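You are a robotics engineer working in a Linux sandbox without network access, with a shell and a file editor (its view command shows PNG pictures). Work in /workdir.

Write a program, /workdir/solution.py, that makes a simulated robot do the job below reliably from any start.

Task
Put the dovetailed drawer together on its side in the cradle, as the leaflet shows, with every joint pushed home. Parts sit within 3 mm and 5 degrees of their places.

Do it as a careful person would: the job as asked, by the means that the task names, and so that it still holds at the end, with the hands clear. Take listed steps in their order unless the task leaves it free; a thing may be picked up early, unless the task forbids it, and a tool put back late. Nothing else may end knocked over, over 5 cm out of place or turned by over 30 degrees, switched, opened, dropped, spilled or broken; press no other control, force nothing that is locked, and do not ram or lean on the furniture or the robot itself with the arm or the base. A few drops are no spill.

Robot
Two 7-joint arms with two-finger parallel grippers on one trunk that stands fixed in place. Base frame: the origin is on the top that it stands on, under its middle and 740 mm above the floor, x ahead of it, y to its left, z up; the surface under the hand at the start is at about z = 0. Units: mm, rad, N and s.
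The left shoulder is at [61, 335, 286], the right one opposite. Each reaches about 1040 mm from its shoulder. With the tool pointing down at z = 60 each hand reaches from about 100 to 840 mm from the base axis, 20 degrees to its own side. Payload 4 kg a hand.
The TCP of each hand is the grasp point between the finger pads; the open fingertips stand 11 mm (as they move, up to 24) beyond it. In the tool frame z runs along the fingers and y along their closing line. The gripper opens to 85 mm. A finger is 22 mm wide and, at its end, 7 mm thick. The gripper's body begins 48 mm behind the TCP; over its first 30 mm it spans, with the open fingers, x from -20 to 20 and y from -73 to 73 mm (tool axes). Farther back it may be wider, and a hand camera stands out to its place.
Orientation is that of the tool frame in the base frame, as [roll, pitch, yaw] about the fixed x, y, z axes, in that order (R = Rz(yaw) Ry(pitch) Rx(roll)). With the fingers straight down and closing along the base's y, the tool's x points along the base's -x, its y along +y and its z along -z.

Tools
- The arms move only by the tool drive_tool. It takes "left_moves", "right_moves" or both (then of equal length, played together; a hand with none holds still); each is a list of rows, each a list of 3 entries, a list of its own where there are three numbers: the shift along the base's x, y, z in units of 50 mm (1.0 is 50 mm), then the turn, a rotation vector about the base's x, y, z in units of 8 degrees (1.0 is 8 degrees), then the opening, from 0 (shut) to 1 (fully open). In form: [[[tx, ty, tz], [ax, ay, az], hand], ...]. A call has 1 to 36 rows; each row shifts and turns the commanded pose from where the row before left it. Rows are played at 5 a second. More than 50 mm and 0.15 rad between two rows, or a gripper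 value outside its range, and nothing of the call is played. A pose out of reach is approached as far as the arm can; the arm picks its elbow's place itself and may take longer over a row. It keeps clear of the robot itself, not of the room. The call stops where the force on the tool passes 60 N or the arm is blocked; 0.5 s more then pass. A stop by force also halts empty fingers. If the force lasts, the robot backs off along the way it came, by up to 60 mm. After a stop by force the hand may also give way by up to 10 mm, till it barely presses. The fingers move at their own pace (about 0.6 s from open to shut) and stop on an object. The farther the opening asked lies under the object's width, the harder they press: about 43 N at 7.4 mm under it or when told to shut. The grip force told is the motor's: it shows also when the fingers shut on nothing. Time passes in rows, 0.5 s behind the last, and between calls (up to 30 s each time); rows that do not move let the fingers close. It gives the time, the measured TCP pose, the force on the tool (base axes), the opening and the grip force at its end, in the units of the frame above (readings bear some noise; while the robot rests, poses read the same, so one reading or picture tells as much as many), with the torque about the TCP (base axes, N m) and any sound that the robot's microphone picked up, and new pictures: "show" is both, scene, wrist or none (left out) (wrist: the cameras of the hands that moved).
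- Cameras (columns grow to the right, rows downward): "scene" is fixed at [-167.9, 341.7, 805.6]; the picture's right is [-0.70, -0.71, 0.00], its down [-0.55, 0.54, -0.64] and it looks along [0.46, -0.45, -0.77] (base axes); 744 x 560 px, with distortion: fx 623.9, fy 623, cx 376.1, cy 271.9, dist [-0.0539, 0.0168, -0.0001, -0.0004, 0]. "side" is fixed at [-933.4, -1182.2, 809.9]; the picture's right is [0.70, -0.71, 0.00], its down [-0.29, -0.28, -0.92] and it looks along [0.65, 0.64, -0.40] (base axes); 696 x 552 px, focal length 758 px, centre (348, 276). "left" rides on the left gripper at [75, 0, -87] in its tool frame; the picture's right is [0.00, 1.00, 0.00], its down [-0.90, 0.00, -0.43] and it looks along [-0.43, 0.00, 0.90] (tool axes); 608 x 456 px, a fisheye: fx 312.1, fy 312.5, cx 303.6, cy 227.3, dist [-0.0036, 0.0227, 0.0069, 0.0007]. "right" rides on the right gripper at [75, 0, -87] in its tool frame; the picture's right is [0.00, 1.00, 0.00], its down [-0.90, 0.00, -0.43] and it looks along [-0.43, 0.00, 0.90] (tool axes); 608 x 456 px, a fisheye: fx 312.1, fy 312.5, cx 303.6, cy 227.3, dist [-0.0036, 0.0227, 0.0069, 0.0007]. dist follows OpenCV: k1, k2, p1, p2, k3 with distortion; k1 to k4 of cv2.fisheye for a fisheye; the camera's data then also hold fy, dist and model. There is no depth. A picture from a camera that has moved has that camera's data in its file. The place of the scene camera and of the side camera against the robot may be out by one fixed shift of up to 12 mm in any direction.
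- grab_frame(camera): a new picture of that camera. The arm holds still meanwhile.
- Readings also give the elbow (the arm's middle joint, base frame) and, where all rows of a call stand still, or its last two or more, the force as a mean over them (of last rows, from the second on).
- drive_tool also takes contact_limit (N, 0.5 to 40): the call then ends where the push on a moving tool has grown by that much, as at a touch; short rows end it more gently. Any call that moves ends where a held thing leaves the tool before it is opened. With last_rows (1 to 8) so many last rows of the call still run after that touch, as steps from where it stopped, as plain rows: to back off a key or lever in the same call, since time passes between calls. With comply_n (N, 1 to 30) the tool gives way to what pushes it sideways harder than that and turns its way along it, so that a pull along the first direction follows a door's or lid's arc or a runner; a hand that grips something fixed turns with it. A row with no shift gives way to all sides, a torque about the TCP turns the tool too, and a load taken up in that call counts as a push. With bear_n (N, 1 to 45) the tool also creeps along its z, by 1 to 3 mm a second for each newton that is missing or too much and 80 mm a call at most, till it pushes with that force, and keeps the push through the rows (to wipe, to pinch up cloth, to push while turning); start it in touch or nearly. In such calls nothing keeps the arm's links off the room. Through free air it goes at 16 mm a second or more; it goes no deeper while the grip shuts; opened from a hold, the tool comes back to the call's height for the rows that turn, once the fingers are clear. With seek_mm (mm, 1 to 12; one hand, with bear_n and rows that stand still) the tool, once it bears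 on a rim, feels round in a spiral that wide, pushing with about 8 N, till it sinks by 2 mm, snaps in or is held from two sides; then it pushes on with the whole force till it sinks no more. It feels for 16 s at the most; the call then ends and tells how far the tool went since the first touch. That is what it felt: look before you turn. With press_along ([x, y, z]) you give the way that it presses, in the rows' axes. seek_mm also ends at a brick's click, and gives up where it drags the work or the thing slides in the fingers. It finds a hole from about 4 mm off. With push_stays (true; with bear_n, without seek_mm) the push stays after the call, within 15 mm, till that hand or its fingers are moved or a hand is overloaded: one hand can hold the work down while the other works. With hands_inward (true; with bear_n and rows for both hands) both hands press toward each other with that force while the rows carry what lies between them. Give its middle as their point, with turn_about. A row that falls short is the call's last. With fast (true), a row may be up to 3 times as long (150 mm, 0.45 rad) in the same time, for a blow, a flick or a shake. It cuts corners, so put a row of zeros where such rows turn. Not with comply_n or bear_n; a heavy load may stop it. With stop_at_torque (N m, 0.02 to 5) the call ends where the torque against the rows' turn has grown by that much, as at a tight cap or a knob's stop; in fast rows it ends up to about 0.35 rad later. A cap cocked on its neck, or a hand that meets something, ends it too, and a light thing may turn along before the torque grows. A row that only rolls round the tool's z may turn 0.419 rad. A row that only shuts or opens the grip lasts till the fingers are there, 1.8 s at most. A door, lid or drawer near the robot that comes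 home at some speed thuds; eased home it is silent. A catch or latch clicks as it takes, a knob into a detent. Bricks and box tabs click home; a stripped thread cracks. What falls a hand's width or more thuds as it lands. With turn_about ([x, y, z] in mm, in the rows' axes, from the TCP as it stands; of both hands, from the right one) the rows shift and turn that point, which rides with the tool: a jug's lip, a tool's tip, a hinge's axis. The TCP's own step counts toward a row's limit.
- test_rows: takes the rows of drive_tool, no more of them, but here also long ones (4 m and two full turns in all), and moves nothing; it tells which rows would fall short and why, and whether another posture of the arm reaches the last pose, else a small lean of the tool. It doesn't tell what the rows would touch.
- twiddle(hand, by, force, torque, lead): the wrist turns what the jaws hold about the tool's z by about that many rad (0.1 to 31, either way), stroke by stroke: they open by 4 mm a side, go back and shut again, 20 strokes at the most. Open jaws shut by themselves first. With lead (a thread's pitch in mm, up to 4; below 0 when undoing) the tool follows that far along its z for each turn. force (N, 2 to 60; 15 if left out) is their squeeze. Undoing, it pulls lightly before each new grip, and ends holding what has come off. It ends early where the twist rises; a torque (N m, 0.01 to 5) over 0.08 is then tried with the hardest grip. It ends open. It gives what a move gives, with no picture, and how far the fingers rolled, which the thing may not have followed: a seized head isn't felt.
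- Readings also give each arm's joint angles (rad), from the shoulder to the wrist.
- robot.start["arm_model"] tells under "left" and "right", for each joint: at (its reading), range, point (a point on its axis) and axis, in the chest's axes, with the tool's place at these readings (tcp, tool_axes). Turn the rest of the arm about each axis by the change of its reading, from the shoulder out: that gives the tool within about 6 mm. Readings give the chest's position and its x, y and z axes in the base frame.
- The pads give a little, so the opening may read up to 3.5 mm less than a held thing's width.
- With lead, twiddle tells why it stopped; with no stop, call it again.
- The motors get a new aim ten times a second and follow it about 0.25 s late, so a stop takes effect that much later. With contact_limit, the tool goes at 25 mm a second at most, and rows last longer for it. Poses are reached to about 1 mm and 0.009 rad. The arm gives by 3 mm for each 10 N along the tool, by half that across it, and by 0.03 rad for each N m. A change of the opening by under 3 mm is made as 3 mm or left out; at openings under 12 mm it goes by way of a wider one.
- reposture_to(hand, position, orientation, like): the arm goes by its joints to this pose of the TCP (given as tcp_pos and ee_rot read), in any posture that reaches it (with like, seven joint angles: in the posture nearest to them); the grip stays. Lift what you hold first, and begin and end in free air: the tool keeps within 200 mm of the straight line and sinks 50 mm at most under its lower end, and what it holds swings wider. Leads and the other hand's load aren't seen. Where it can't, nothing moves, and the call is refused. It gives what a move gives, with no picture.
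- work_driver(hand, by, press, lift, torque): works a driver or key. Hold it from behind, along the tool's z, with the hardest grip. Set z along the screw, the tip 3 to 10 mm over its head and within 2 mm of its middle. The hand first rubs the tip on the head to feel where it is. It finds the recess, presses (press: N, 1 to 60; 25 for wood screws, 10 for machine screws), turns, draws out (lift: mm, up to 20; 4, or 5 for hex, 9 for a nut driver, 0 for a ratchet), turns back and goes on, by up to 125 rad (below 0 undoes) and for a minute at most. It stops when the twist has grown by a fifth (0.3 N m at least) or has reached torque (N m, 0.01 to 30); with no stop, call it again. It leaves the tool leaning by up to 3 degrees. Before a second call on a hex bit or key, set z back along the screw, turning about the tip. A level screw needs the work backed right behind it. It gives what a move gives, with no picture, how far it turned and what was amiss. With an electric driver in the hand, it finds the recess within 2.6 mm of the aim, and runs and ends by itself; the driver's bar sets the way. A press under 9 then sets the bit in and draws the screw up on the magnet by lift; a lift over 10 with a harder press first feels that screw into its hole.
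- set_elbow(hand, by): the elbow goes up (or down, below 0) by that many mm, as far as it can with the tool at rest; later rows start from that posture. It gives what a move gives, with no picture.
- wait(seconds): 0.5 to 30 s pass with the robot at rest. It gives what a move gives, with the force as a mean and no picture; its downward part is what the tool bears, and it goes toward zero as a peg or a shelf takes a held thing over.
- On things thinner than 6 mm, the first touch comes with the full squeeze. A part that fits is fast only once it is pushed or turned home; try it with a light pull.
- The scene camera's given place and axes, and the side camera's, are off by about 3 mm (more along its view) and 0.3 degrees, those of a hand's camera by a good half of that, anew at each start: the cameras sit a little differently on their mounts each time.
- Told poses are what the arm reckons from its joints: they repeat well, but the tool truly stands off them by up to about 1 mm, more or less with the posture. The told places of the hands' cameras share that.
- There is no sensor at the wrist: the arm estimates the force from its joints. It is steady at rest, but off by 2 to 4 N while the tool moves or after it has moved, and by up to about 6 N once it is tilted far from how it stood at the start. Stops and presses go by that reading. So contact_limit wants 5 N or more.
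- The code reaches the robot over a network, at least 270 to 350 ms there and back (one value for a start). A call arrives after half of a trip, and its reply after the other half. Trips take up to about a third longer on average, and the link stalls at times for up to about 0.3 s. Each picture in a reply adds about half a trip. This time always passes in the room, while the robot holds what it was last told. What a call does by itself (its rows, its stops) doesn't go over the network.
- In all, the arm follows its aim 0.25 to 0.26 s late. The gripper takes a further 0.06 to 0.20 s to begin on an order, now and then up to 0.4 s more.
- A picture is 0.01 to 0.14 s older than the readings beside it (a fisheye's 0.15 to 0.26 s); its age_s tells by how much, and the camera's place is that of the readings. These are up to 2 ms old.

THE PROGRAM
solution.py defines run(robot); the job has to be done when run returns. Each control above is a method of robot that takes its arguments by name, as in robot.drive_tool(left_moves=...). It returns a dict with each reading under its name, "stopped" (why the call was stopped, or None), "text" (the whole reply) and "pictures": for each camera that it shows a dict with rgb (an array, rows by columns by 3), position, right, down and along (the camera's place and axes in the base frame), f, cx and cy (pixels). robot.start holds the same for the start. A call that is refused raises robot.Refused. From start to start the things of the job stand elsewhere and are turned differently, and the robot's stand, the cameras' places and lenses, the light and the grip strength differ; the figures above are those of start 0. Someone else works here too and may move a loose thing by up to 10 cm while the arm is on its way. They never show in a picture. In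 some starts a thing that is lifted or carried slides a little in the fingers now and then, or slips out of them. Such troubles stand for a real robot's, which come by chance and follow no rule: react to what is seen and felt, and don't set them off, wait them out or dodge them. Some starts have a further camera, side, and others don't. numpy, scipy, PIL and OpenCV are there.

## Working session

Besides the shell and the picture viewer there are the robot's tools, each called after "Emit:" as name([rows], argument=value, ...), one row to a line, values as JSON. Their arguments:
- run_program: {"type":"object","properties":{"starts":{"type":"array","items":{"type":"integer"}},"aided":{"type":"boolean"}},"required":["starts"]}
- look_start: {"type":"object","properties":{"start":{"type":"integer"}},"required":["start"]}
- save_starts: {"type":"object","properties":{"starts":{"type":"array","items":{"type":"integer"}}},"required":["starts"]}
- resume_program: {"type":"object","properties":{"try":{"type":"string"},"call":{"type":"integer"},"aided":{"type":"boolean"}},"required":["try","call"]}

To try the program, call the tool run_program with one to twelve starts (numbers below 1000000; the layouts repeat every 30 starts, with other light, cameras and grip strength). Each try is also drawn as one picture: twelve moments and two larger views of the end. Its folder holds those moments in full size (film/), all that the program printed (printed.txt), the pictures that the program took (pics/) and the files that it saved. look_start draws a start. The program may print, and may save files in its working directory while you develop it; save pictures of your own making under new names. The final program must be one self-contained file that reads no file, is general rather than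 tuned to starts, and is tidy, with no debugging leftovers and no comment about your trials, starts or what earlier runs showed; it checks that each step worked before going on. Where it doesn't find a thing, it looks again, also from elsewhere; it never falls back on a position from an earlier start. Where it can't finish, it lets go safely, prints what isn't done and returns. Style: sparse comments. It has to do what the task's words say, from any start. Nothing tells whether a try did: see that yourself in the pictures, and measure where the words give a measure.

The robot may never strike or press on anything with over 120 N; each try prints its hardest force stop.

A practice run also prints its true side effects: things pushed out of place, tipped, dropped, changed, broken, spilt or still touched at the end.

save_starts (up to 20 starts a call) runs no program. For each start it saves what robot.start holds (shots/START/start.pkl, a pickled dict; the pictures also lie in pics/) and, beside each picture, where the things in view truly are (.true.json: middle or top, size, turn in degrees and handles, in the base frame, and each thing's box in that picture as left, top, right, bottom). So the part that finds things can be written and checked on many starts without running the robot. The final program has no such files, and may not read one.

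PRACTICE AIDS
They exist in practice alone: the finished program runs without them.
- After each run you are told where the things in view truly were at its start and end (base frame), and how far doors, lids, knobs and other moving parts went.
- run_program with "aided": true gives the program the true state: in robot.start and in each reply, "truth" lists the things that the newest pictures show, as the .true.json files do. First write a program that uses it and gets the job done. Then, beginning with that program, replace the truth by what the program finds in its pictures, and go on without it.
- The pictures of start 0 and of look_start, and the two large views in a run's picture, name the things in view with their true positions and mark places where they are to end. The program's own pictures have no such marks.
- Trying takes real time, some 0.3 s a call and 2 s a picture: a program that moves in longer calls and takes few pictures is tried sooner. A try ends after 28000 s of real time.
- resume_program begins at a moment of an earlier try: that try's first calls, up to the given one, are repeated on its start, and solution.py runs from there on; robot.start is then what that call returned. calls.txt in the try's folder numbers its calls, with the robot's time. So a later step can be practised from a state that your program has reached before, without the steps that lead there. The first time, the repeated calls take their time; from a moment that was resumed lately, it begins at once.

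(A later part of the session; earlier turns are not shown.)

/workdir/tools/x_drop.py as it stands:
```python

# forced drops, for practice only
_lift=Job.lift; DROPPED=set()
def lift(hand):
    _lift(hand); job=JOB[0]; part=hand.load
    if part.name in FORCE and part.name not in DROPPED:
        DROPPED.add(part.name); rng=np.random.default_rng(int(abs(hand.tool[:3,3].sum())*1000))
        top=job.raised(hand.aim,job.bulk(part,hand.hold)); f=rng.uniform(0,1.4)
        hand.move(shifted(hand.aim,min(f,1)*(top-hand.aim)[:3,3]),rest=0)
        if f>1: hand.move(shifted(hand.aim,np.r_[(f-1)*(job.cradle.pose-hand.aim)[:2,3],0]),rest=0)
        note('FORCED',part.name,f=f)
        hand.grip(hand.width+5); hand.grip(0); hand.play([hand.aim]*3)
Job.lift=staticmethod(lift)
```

```bash
cd /workdir; ls; wc -l src/*; cat tools/final.py; cat tools/b.sh; cat tools/bd.sh
```

```text
pics
runs
shots
solution.py
src
start0
tmp
tools
  142 src/a_geom.py
  109 src/b_parts.py
  129 src/c_fit.py
  203 src/d_hand.py
  312 src/e_find.py
  128 src/f_plan.py
  652 src/g_job.py
 1675 total
import glob,re,ast,subprocess,sys
src=''.join(open(f).read() for f in sorted(glob.glob('/workdir/src/*.py')))
out=[]
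for l in src.split('\n'):
    s=l.strip()
    if s.startswith('note(') or s=='fit.layout = layout': continue
    l=re.sub(r'^(\s*)stop = ',r'\1',l).replace('except self.robot.Refused as why:','except self.robot.Refused:')
    out.append(l)
txt='\n'.join(out)
ast.parse(txt)
path=sys.argv[1] if len(sys.argv)>1 else '/workdir/solution.py'
open(path,'w').write(txt)
print(subprocess.run(['python','-m','pyflakes',path],capture_output=True,text=True))
print(len(out),'lines; longest',max(map(len,out)))
cd /workdir; cat src/*.py tools/x_debug.py > solution.py; python -m pyflakes solution.py 2>/dev/null; python -c "import ast;ast.parse(open('/workdir/solution.py').read())"
cd /workdir; (cat src/*.py tools/x_debug.py; echo "FORCE=$1"; cat tools/x_drop.py) > solution.py
```

```bash
cd /workdir; cat src/a_geom.py src/b_parts.py
```

```text
"""Assembles the dovetailed drawer on its side in the cradle (mm, rad, N)."""
import contextlib
import functools
import heapq
import itertools

import cv2
import numpy as np
from scipy import ndimage
from scipy.spatial import ConvexHull, cKDTree
from scipy.spatial.transform import Rotation

X, Y, Z = np.eye(3)
DEG = np.pi / 180


# ---------------------------------------------------------------- poses

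def unit(v):
    return v / (np.linalg.norm(v, axis=-1, keepdims=True) + 1e-12)


def turn(v):
    return cv2.Rodrigues(np.asarray(v, float))[0]


def turn_of(R):
    return Rotation.from_matrix(R).as_rotvec()


def pose(p=(0, 0, 0), R=np.eye(3)):
    T = np.eye(4)
    T[:3, :3], T[:3, 3] = R, p
    return T


def inv(T):
    return pose(-T[:3, :3].T @ T[:3, 3], T[:3, :3].T)


def apply(T, P):
    return np.asarray(P, float) @ T[:3, :3].T + T[:3, 3]


def twist(x):
    return pose(x[:3], turn(x[3:6]))


def twist_of(T):
    return np.r_[T[:3, 3], turn_of(T[:3, :3])]


def shifted(T, d):
    return pose(d) @ T


def angle_between(A, B):
    return np.linalg.norm(turn_of(A[:3, :3] @ B[:3, :3].T))


def close(A, B, distance, angle):
    return np.linalg.norm((A - B)[:3, 3]) < distance and angle_between(A, B) < angle


def heading(v):
    return np.arctan2(v[1], v[0])


# ---------------------------------------------------------------- solids

def box(x, y, z):
    return np.array(list(itertools.product(x, y, z)), float)


def prism(outline, z):
    return np.array([(x, y, h) for x, y in outline for h in z], float)


class Solid:
    """A union of convex pieces, each given by its corners."""

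    def __init__(self, pieces):
        self.pieces = [np.asarray(p, float) for p in pieces]
        self.hulls = [ConvexHull(p) for p in self.pieces]
        faces = [np.unique(np.round(h.equations, 5), axis=0) for h in self.hulls]
        most = max(map(len, faces))
        self.faces = np.array([np.resize(f, (most, 4)) for f in faces], np.float32)
        self.corners = np.vstack(self.pieces)

    def gaps(self, P):
        """Distance (at least) from each point to the solid; negative inside."""
        P = np.asarray(P, np.float32)
        out = np.full(len(P), np.inf, np.float32)
        for f in self.faces:
            np.minimum(out, (f[:, :3] @ P.T + f[:, 3:]).max(0), out=out)
        return out

    def entry(self, eye, P):
        """Fraction of the way from the eye to each point at which the solid is met."""
        way = (np.asarray(P) - eye).astype(np.float32).T
        first = np.full(len(P), np.inf, np.float32)
        for f in self.faces:
            rate = f[:, :3] @ way
            rate[np.abs(rate) < 1e-6] = 1e-6
            t = -(f[:, :3] @ eye.astype(np.float32) + f[:, 3])[:, None] / rate
            enter = np.where(rate < 0, t, 0).max(0)
            leave = np.where(rate > 0, t, np.inf).min(0)
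            np.minimum(first, np.where(enter < leave, enter, np.inf), out=first)
        return first


class Shape(Solid):
    """A solid with sample points along its true edges and on its skin."""

    def __init__(self, pieces, step=2.0, round_pieces=()):
        super().__init__(list(pieces) + list(round_pieces))
        points, along, line = [], [], []
        for corners, hull in zip(pieces, self.hulls):
            for i, others in enumerate(hull.neighbors):
                for j in others[others > i]:
                    if hull.equations[i, :3] @ hull.equations[j, :3] > 0.999:
                        continue
                    a, b = corners[np.intersect1d(hull.simplices[i], hull.simplices[j])]
                    length = np.linalg.norm(b - a)
                    if length < 2.4:
                        continue
                    n = max(1, int((length - 1) / (step if length > 20 else 0.75 * step)))
                    s = (0.5 + (length - 1) * (np.arange(n) + 0.5) / n) / length
                    points.append(a + s[:, None] * (b - a))
                    along.append(np.tile(unit(b - a), (n, 1)))
                    line.append(np.full(n, len(line)))
        P, T, line = np.vstack(points), np.vstack(along), np.concatenate(line)
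        u = unit(np.cross(T, [0.31, 0.57, 0.76]))
        angles = np.arange(24) * np.pi / 12
        ring = np.cos(angles)[:, None, None] * u + np.sin(angles)[:, None, None] * np.cross(T, u)
        outside = self.gaps((P + 0.1 * ring).reshape(-1, 3)).reshape(24, -1) > 1e-4
        keep = (outside.sum(0) > 2) & (np.abs(outside.sum(0) - 12) > 1)
        for i, j in sorted(cKDTree(np.hstack([P, 9 * np.abs(T)])).query_pairs(0.3 * step)):
            if keep[i] and np.linalg.norm(np.cross(P[j] - P[i], T[i])) < 0.05:
                keep[j] = False
        self.points, self.along, self.line = P[keep], T[keep], line[keep]
        self.outward = unit((ring * outside[..., None]).sum(0))[keep]


# ---------------------------------------------------------------- the parts
# Every part's frame is at its middle, with the axes that it has in the finished
# drawer: x toward the bottom panel, y toward the front, z up.

HALF_WIDTH, HALF_LENGTH, BOARD = 28.0, 95.0, 12.0
SHOULDER = HALF_LENGTH - BOARD
INNER_HEIGHT = 96.0
PIN_LENGTH = 11.5
GROOVE, GROOVE_DEPTH = (16.7, 21.3), 4.3
HOUSING, HOUSING_WIDTH = 27.7, 8.6
PLAY, TAPER = 0.3, 2.0
SLOT_FLOOR = 8.0
FRONT_PINS = [(-28, -21.9), (-12.0, -5.2), (5.2, 12.0), (21.9, 28)]
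BACK_PINS = [(-28, -20.5), (-4.5, 4.5), (20.5, 28)]


def side_pieces():
    low, floor, top = -BOARD / 2, BOARD / 2 - GROOVE_DEPTH, BOARD / 2
    end = SHOULDER - PLAY
    pieces = [box((-HALF_WIDTH, HALF_WIDTH), (-end, end), (low, floor)),
              box((GROOVE[1], HALF_WIDTH), (-end, end), (floor, top))]
    near, far = HOUSING - HOUSING_WIDTH / 2, HOUSING + HOUSING_WIDTH / 2
    for y in ((-end, -far), (-near, near), (far, end)):
        pieces.append(box((-HALF_WIDTH, GROOVE[0]), y, (floor, top)))
    for sign, pins in ((1, FRONT_PINS), (-1, BACK_PINS)):
        pieces.append(box(GROOVE, (sign * (end - 0.8), sign * end), (floor, top)))
        for (_, a), (b, _) in zip(pins, pins[1:]):
            a, b = a + PLAY, b - PLAY
            pieces.append(prism([(a, sign * end), (b, sign * end), (b + TAPER, sign * HALF_LENGTH),
                                 (a - TAPER, sign * HALF_LENGTH)], (low, top)))
    return pieces


def end_pieces(pins, sign):
    """The front (sign 1) or the back (sign -1)."""
    outer, inner = sign * BOARD / 2, -sign * BOARD / 2
    floor, h = inner + sign * GROOVE_DEPTH, INNER_HEIGHT / 2
    pieces = [box((-HALF_WIDTH, GROOVE[0]), (inner, outer), (-h, h)),
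              box(GROOVE, (floor, outer), (-h, h)),
              box((GROOVE[1], HALF_WIDTH), (inner, outer), (-h, h))]
    for a, b in pins:
        narrow = (a + TAPER * (a > -HALF_WIDTH), b - TAPER * (b < HALF_WIDTH))
        outline = [(a, inner), (b, inner), (narrow[1], outer), (narrow[0], outer)]
        pieces += [prism(outline, (up * h, up * (h + PIN_LENGTH - 0.15))) for up in (1, -1)]
    return pieces


def knob_pieces():
    def rings(*profile):
        return np.array([(r * np.cos(a), y, r * np.sin(a)) for y, r in profile for a in np.arange(8) * np.pi / 4])
    return [rings((6, 3.5), (15, 3.5)), rings((14, 4), (18, 9.5), (22, 9.5), (25, 4))]


def cradle_pieces():
    z = -15.0
    return [box((-47, 47), (-124, 124), (z, z + 9)),
            box((-40.5, -28.4), (-95.4, 95.4), (z + 9, z + 17)), box((28.4, 40.5), (-95.4, 95.4), (z + 9, z + 17)),
            box((-40.5, 40.5), (-107.5, -95.4), (z + 9, z + 17)), box((-40.5, 40.5), (95.4, 107.5), (z + 9, z + 17))]


def block_pieces(width, *cuts):
    cuts, across = [-x for x in cuts[::-1]] + list(cuts), (-width / 2, width / 2)
    return [box(cuts[::len(cuts) - 1], across, (-15, -7))] + [box(x, across, (-7, 15)) for x in zip(cuts[::2], cuts[1::2])]


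SIDE = Shape(side_pieces())
UPPER = Shape([p * (1, 1, -1) for p in side_pieces()])
CRADLE = Shape(side_pieces() + cradle_pieces())
FRONT = Shape(end_pieces(FRONT_PINS, 1), round_pieces=knob_pieces())
BACK = Shape(end_pieces(BACK_PINS, -1))
DIVIDER = Shape([box((-22, 22), (-4, 4), (-51.7, 51.7))])
PANEL = Shape([np.vstack([box((-2, 2), (-86.5, 86.5), (-44, 44)), box((-2, 2), (-78.5, 78.5), (-52, 52))])])
BLOCK = Shape(block_pieces(75, 19.5, 30.5, 67.5, 82.5, 100), step=3)
PANEL_BLOCK = Shape(block_pieces(120, 3.3, 27.5), step=3)
REST = Shape([box((-58, 58), (-7, 7), (-7, 0))] + [box(x, (-34, 34), (-7, 7)) for x in ((-72, -58), (58, 72))], step=3)


# ---------------------------------------------------------------- the hand, in its tool frame

def finger_advance(width):
    """How much farther out the fingers stand at this opening than when wide open."""
    return np.sqrt(57.0 ** 2 - (width / 2 - 7.2) ** 2) - 44.7


def pad_pieces(width):
    outline = [(x * a, z + finger_advance(width)) for x, z in ((11, -27), (11, 7), (7, 11)) for a in (1, -1)]
    return [np.array([(x, side * (width / 2 + y), z) for x, z in outline for y in across])
            for side in (1, -1) for across in [(0.0, 6.5)]]


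def hand_pieces(width):
    w, a = width / 2, finger_advance(width)
    pieces = pad_pieces(width)
    for side in (1, -1):
        link = [(14, w - 1, a - 27), (14, w + 14, a - 26), (14, w + 31, a - 33), (14, max(w + 33, 66), -62),
                (20, w - 4, a - 46), (20, 4, -80), (20, 60, -100), (20, w + 12, a - 44)]
        pieces += [box((-8, 8), (side * (w + 5), side * (w + 12)), (a - 27, a)),
                   np.array([(s * x, side * y, z) for x, y, z in link for s in (1, -1)])]
    ring = [(np.cos(t), np.sin(t)) for t in np.arange(12) * np.pi / 6]
    pieces.append(np.vstack([box((-16, 16), (-19, 19), (-49, -50)), box((-30, 30), (-30, 30), (-66, -67)),
                             prism(np.multiply(ring, 39), (-100, -140))]))
    return pieces


WRIST_PIECES = [prism([(47 * np.cos(t), 47 * np.sin(t)) for t in np.arange(12) * np.pi / 6], (-140, -330)),
                box((30, 97), (-20, 20), (-127, -76)), box((30, 88), (-47, 47), (-180, -138)),
                box((-62, -30), (-15, 15), (-118, -73))]
```

```bash
cd /workdir; cat src/c_fit.py src/d_hand.py
```

```text
# ---------------------------------------------------------------- pictures

class View:
    """A picture from a hand's fisheye camera; points are given in the camera's frame."""

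    def __init__(self, picture):
        self.rgb = np.asarray(picture["rgb"])[..., :3].astype(np.float32)
        u, _, v = np.linalg.svd(np.array([picture["right"], picture["down"], picture["along"]], float).T)
        self.told = pose(picture["position"], u @ v)
        self.focal = np.array([picture["f"], picture["fy"]])
        self.centre = np.array([picture["cx"], picture["cy"]])
        self.dist = np.asarray(picture["dist"], float)
        self.size = np.array(self.rgb.shape[1::-1])
        self.shares, self.slack = None, 0.8

    def stretch(self, angle):
        a2, k = angle * angle, self.dist
        return 1 + a2 * (k[0] + a2 * (k[1] + a2 * (k[2] + a2 * k[3])))

    def project(self, P):
        r = np.hypot(P[..., 0], P[..., 1]) + 1e-9
        angle = np.minimum(np.arctan2(r, P[..., 2]), 1.5)
        return P[..., :2] * (angle * self.stretch(angle) / r)[..., None] * self.focal + self.centre

    def rays(self, uv):
        flat = (uv - self.centre) / self.focal
        angle = r = np.linalg.norm(flat, axis=-1, keepdims=True) + 1e-9
        for _ in range(6):
            angle = r / self.stretch(angle)
        return np.concatenate([flat / r * np.sin(angle), np.cos(angle)], -1)

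    def shows(self, uv, margin=4):
        inside = ((uv > margin) & (uv < self.size - 1 - margin)).all(-1)
        return inside & (np.linalg.norm((uv - self.centre) / self.focal, axis=-1) < 1.12)


def sample(image, uv):
    flat = uv.reshape(-1, 2).astype(np.float32)
    padded = np.zeros((-(-len(flat) // 512) * 512 or 512, 2), np.float32)
    padded[:len(flat)] = flat
    out = cv2.remap(image, padded.reshape(-1, 512, 2), None, cv2.INTER_LINEAR, borderMode=cv2.BORDER_REPLICATE)
    return out.reshape(len(padded), -1)[:len(flat)].reshape(uv.shape[:-1] + image.shape[2:])


def visible_edges(view, shape, T, blockers=()):
    """Edge samples of a shape that the camera sees; T and the blockers' poses are in its frame."""
    P = shape.points + 0.12 * shape.outward
    keep = np.flatnonzero(view.shows(view.project(apply(T, P))))
    keep = keep[shape.entry(inv(T)[:3, 3], P[keep]) > 1]
    for solid, S in blockers:
        to_solid = inv(S)
        keep = keep[solid.entry(to_solid[:3, 3], apply(to_solid @ T, P[keep] + 0.5 * shape.outward[keep])) > 1]
    uv = view.project(apply(T, shape.points[keep]))
    step = view.project(apply(T, shape.points[keep] + 0.5 * shape.along[keep])) - uv
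    long_enough = np.linalg.norm(step, axis=1) * np.linalg.norm(apply(T, shape.points[keep]), axis=1) > 25
    normal = unit(step)[:, ::-1] * (1, -1)
    return keep[long_enough], uv[long_enough], normal[long_enough]


def crowded(uv, normal, gap=2.2):
    """Which samples have another edge running too close beside them to be told apart."""
    out = np.zeros(len(uv), bool)
    i, j = cKDTree(uv).query_pairs(4.0, output_type="ndarray").T
    across = np.abs(((uv[j] - uv[i]) * normal[i]).sum(1))
    close = (np.abs((normal[i] * normal[j]).sum(1)) > 0.9) & (across > 0.35) & (across < gap)
    out[i[close]] = out[j[close]] = True
    return out


def find_edges(view, uv, normal, reach):
    """Offset along each normal to the likeliest colour step, and how clear that step is."""
    s = np.arange(-np.ceil(2 * reach) - 2, np.ceil(2 * reach) + 2.1, 0.5)
    tangent = normal[:, ::-1] * (1, -1)
    lines = uv[:, None] + s[None, :, None] * normal[:, None]
    colour = sum(sample(view.rgb, lines + t * tangent[:, None]) for t in (-1.2, 0, 1.2)) / 3
    slope = np.linalg.norm(ndimage.gaussian_filter1d(colour, 1.3, axis=1, order=1), axis=2) * 2
    contrast = slope / (colour.mean(2) + 45)
    peak = np.zeros(slope.shape, bool)
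    peak[:, 2:-2] = ((slope[:, 1:-1] >= slope[:, :-2]) & (slope[:, 1:-1] > slope[:, 2:]))[:, 1:-1]
    clear = np.clip((contrast - 0.025) / 0.09, 0, 1)
    best = np.clip((peak * clear * (1 + np.minimum(contrast, 0.5)) * np.exp(-0.5 * (s / reach) ** 2)).argmax(1), 1, len(s) - 2)
    n = np.arange(len(uv))
    a, b, c = slope[n, best - 1], slope[n, best], slope[n, best + 1]
    offset = s[best] + 0.25 * np.clip((a - c) / np.minimum(a - 2 * b + c, -1e-6), -1, 1)
    return offset, (peak * clear)[n, best]


class Fit:
    """Moves parameters until the edges of shapes lie on the edges in the pictures.

    layout(x) lists (view, shape, pose in the camera's frame, blockers); spread is each
    parameter's prior deviation about zero.
    """

    def __init__(self, layout, spread, reaches=(5, 3.5, 2.5, 1.8, 1.2, 1.0, 1.0), start=None):
        spread = np.asarray(spread, float)
        x = np.zeros(len(spread)) if start is None else np.array(start, float)
        delta = np.minimum(spread * 1e-2, 1e-3)
        for reach in reaches:
            self.matches = []
            for view, shape, T, blockers in layout(x):
                index, uv, normal = visible_edges(view, shape, T, blockers)
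                offset, clear = find_edges(view, uv, normal, reach)
                weight = clear * np.where(crowded(uv, normal), 0.15, 1)
                # errors along one edge go together, so long edges count less for each sample
                weight /= np.sqrt(1 + np.bincount(shape.line[index], minlength=1)[shape.line[index]] / 6)
                self.matches.append((index, uv + offset[:, None] * normal, normal, weight, clear))
            weight = np.concatenate([m[3] for m in self.matches])
            r = self.residuals(layout(x))
            J = np.array([(self.residuals(layout(x + d)) - r) / d.sum() for d in np.diag(delta)]).T
            noise, step = max(0.45, 0.45 * reach), np.zeros(len(x))
            for _ in range(4):
                w = weight / noise ** 2 / (1 + ((r + J @ step) / (1.3 * noise)) ** 2) ** 2
                H = (J.T * w) @ J + np.diag(spread ** -2.0)
                step = -np.linalg.solve(H, (J.T * w) @ r + x / spread ** 2)
            x = x + step
        self.x, self.covariance = x, np.linalg.inv(H)
        self.errors = self.residuals(layout(x))
        hit = np.concatenate([np.minimum(1, 2 * m[4]) for m in self.matches]) * np.exp(-0.5 * (self.errors / 0.9) ** 2)
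        self.hits = np.split(hit, np.cumsum([len(m[0]) for m in self.matches])[:-1])
        self.count = len(hit)
        self.quality = hit.sum() / (len(hit) + 10)
        self.evidence = (hit - 0.4).sum()

    def residuals(self, placed):
        return np.concatenate([((view.project(apply(T, shape.points[index])) - target) * normal).sum(1)
                               for (view, shape, T, _), (index, target, normal, *_) in zip(placed, self.matches)])


# ---------------------------------------------------------------- the arms

DOWN = np.diag([-1.0, 1.0, -1.0])
MOUNT = pose([75.1, 0, -87.6], turn([-0.349, -0.349, 1.5427]))
OUT_OF_REACH = "out of reach"


def spin_of(R):
    """The part of a rotation that is about the vertical."""
    x, y, z, w = Rotation.from_matrix(R).as_quat()
    return (2 * np.arctan2(z, w) + np.pi) % (2 * np.pi) - np.pi


def ball_joint(R):
    """Both sets of turns about z, y and z that make up a rotation."""
    a, b = heading(R[:, 2]), np.arccos(np.clip(R[2, 2], -1, 1))
    c = heading((turn(-b * Y) @ turn(-a * Z) @ R)[:, 0])
    return np.array([(a, b, c), (a - np.pi * np.sign(a), -b, c - np.pi * np.sign(c))])


class Arm:
    """The arm as two ball joints and an elbow, near enough to choose postures and foresee joint moves."""

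    def __init__(self, model, chest):
        points = np.array(model["point"]) + chest
        links = np.diff([points[0], *points[1::2], np.add(model["tcp"], chest)], axis=0)
        self.shoulder, self.ranges = np.r_[points[0, :2], points[1, 2]], np.array(model["range"])
        self.lengths, self.signs, self.flange = np.linalg.norm(links[1:], axis=1), np.ones(7), np.eye(3)
        self.signs[::2] = np.sign((links * model["axis"][::2]).sum(1))
        self.flange = self.tool_at(model["at"])[:3, :3].T @ np.transpose(model["tool_axes"])
        self.barred = []

    def tool_at(self, q):
        q = self.signs * q
        upper = turn(q[0] * Z) @ turn(q[1] * Y) @ turn(q[2] * Z)
        fore = upper @ turn(q[3] * Y)
        hand = fore @ turn(q[4] * Z) @ turn(q[5] * Y) @ turn(q[6] * Z)
        return pose(self.shoulder + self.lengths @ [R[:, 2] for R in (upper, fore, hand)], hand @ self.flange)

    def joints_for(self, tool, swivel):
        a, b, c = self.lengths
        way = apply(tool, -c * Z) - self.shoulder
        d = np.linalg.norm(way)
        if not abs(a - b) < d < a + b:
            return None
        hinge = turn(swivel * way / d) @ unit(np.cross(Z, way))
        u = turn(-np.arccos((a * a + d * d - b * b) / (2 * a * d)) * hinge) @ way / d
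        upper, bend = np.array([np.cross(hinge, u), hinge, u]).T, np.arccos((d * d - a * a - b * b) / (2 * a * b))
        shoulder = min(ball_joint(upper), key=lambda q: abs(q[2]))
        wrist = min(ball_joint((upper @ turn(bend * Y)).T @ tool[:3, :3] @ self.flange.T), key=lambda q: abs(q[0]))
        return self.signs * np.r_[shoulder, bend, wrist]

    def posture(self, tools):
        """The strain and the first joint angles of the best way to pass through these poses, elbow up."""
        best = np.inf, None
        # the wrist keeps in front of the mast and away from the other arm
        ahead, aside = np.min([apply(tool, -self.lengths[2] * Z)[:2] * np.sign(self.shoulder[:2]) for tool in tools], axis=0)
        cramp = max(0, 100 - ahead) / 50 + max(0, -100 - aside) / 60
        if cramp > 2 or any(close(tool, T, 50, 0.3) for tool in tools for T in self.barred):
            return best
        for swivel in (0, 0.25, -0.25, 0.5, -0.5):
            qs = [self.joints_for(tool, swivel) for tool in tools]
            if any(q is None for q in qs):
                break
            room = np.minimum(qs - self.ranges[:, 0], self.ranges[:, 1] - qs).min(0) / (1, 1, 1, 0.25, 1, 0.4, 1)
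            strain = cramp + 2 * abs(swivel) + 0.15 / max(room.min(), 1e-3)
            if room.min() > 0.2 and np.ptp(qs, axis=0).max() < 2 and strain < best[0]:
                best = strain, qs[0]
            if room.min() > 0.6:
                break
        return best


class Setback(Exception):
    """A step didn't work; lost is the part whose place is no longer known."""

    def __init__(self, why, lost=None):
        super().__init__(why)
        self.lost = lost


class Hand:
    def __init__(self, robot, name):
        self.robot, self.name = robot, name
        self.arm = Arm(robot.start["arm_model"][name], np.array(robot.start["chest position"]))
        self.mount = MOUNT
        self.load = self.grasp = self.gripped = self.hold = None
        self.read(robot.start)
        self.aim, self.opening = self.tool, min(1.0, self.width / 85)

    def read(self, reply):
        def of(key):
            return np.array(reply[f"{self.name}_{key}"], float)
        self.tool = pose(of("tcp_pos"), Rotation.from_euler("xyz", of("ee_rot")).as_matrix())
        self.force, self.joints = of("force"), of("joint angles")
        self.width, self.squeeze = float(of("grip_width")), float(of("finger_force"))
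        self.reply = reply

    def calibrate(self, view):
        """Finds how the camera sits on the hand from its sight of the open fingers."""
        pads = Shape(pad_pieces(self.width), step=1.5)
        links = Solid(hand_pieces(self.width)[2:6:2])

        def layout(x):
            T = inv(MOUNT @ twist(x))
            return [(view, pads, T, [(links, T)])]
        fit = max((Fit(layout, [1.5, 1.5, 3] + [0.002] * 3, (6, 4, 3, 2, 1.5, 1, 1), np.r_[start, 0, 0, 0])
                   for start in box((-1.5, 1.5), (-1.5, 1.5), (-4, 0, 4))), key=lambda f: f.evidence)
        if fit.quality > 0.35:
            self.mount = MOUNT @ twist(fit.x)

    @staticmethod
    def path(start, goal, pace=45.0):
        shift, spin = (goal - start)[:3, 3], turn_of(goal[:3, :3] @ start[:3, :3].T)
        n = int(max(np.linalg.norm(shift) / pace, np.linalg.norm(spin) / 0.14)) + 1
        return [pose(start[:3, 3] + s * shift, turn(s * spin) @ start[:3, :3]) for s in np.arange(1, n + 1) / n]

    def rows(self, poses):
        # the robot keeps its aim to 0.1 mm, so only whole steps of that size are sent
        return [[((b[:3, 3].round(1) - a[:3, 3].round(1)) / 50).tolist(),
                 (turn_of(b[:3, :3] @ a[:3, :3].T) / (8 * DEG)).tolist(), float(self.opening)]
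                for a, b in zip([self.aim] + poses, poses)]

    def check_load(self):
        if self.load and self.width < self.grasp.least:
            part, self.load = self.load, None
            part.pose = self.tool @ self.hold
            raise Setback(f"the {part.name} slipped out of the fingers", part)

    def play(self, poses, show=None, **options):
        """Drives through the poses; returns why the arm stopped early, or None."""
        while poses:
            now, poses = poses[:36], poses[36:]
            if show and not poses:
                options["show"] = show
            line = [self.aim] + now
            self.read(self.robot.drive_tool(**{self.name + "_moves": self.rows(now)}, **options))
            stopped = self.reply["stopped"] or (OUT_OF_REACH if OUT_OF_REACH in self.reply["text"] else None)
            if not stopped:
                self.aim = now[-1]
            elif "row's line" in (stopped or ""):
                self.aim = min((T for leg in zip(line, line[1:]) for T in self.path(*leg, 0.3)),
                               key=lambda T: np.linalg.norm((T - self.tool)[:3, 3]))
            else:
                self.aim = self.tool
            self.check_load()
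            if stopped:
                return stopped
        return None

    def move(self, goal, pace=45.0, rest=1, **options):
        return self.play(self.path(self.aim, goal, pace) + [goal] * rest, **options)

    def swing(self, goal, joints):
        """Goes to the goal by the joints, in short stages if the robot finds no way there at once."""
        if self.reposture(goal, joints):
            return True
        for q in np.linspace(self.joints, joints, int(np.abs(joints - self.joints).max() / 0.7) + 3)[1:-1]:
            self.reposture(self.arm.tool_at(q), q)
        return self.reposture(goal, joints)

    def reposture(self, goal, joints):
        try:
            self.read(self.robot.reposture_to(hand=self.name, position=goal[:3, 3].round(1).tolist(), like=joints.tolist(),
                                              orientation=Rotation.from_matrix(goal[:3, :3]).as_euler("xyz").tolist()))
        except self.robot.Refused as why:
            note("REFUSED", str(why))
            return False
        self.aim = self.tool if self.reply["stopped"] else goal
        self.check_load()
        if self.reply["stopped"]:
            raise Setback(f"the {self.name} hand was stopped on its way: {self.reply['stopped']}")
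        return True

    def land(self, goal, probes, slack, rng):
        """Comes down on the goal anew until the probes (tool frame) miss their marks by less than the slack."""
        for again in range(30):
            away = pose(goal[:3, 3] + rng.uniform((-8, -2, 5), (-4, 2, 7)), turn(rng.uniform(-0.016, 0.016, 3)) @ goal[:3, :3])
            if self.play([away, shifted(goal, 3 * Z), goal, goal], contact_limit=10):
                break
            off = twist_of(inv(self.aim) @ self.tool)
            self.aim = self.aim @ twist(off * (0.8 if np.linalg.norm(off * (1, 1, 1, 100, 100, 100)) > 1.5 else 0.15))
            miss = np.abs(apply(self.tool, probes) - apply(goal, probes))
            if (miss[:, :2] < np.multiply(slack, 1 + again / 15)).all():
                break
        note("land", tries=again + 1)

    def grip(self, width):
        self.opening = min(1.0, width / 85)
        return self.play([self.aim] * 4)

    def view(self):
        """A picture from where the hand rests, with the camera's place and the hand as it stands in the way."""
        pictures = self.reply.get("pictures") or {}
        if self.name not in pictures:
            pictures = self.robot.grab_frame(camera=self.name)["pictures"]
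        view = View(pictures[self.name])
        view.tool, view.mount, view.gripped = self.tool, self.mount, self.gripped
        view.from_base = inv(self.tool @ self.mount)
        view.hand = (Solid(hand_pieces(self.width)), inv(self.mount))
        return view
```

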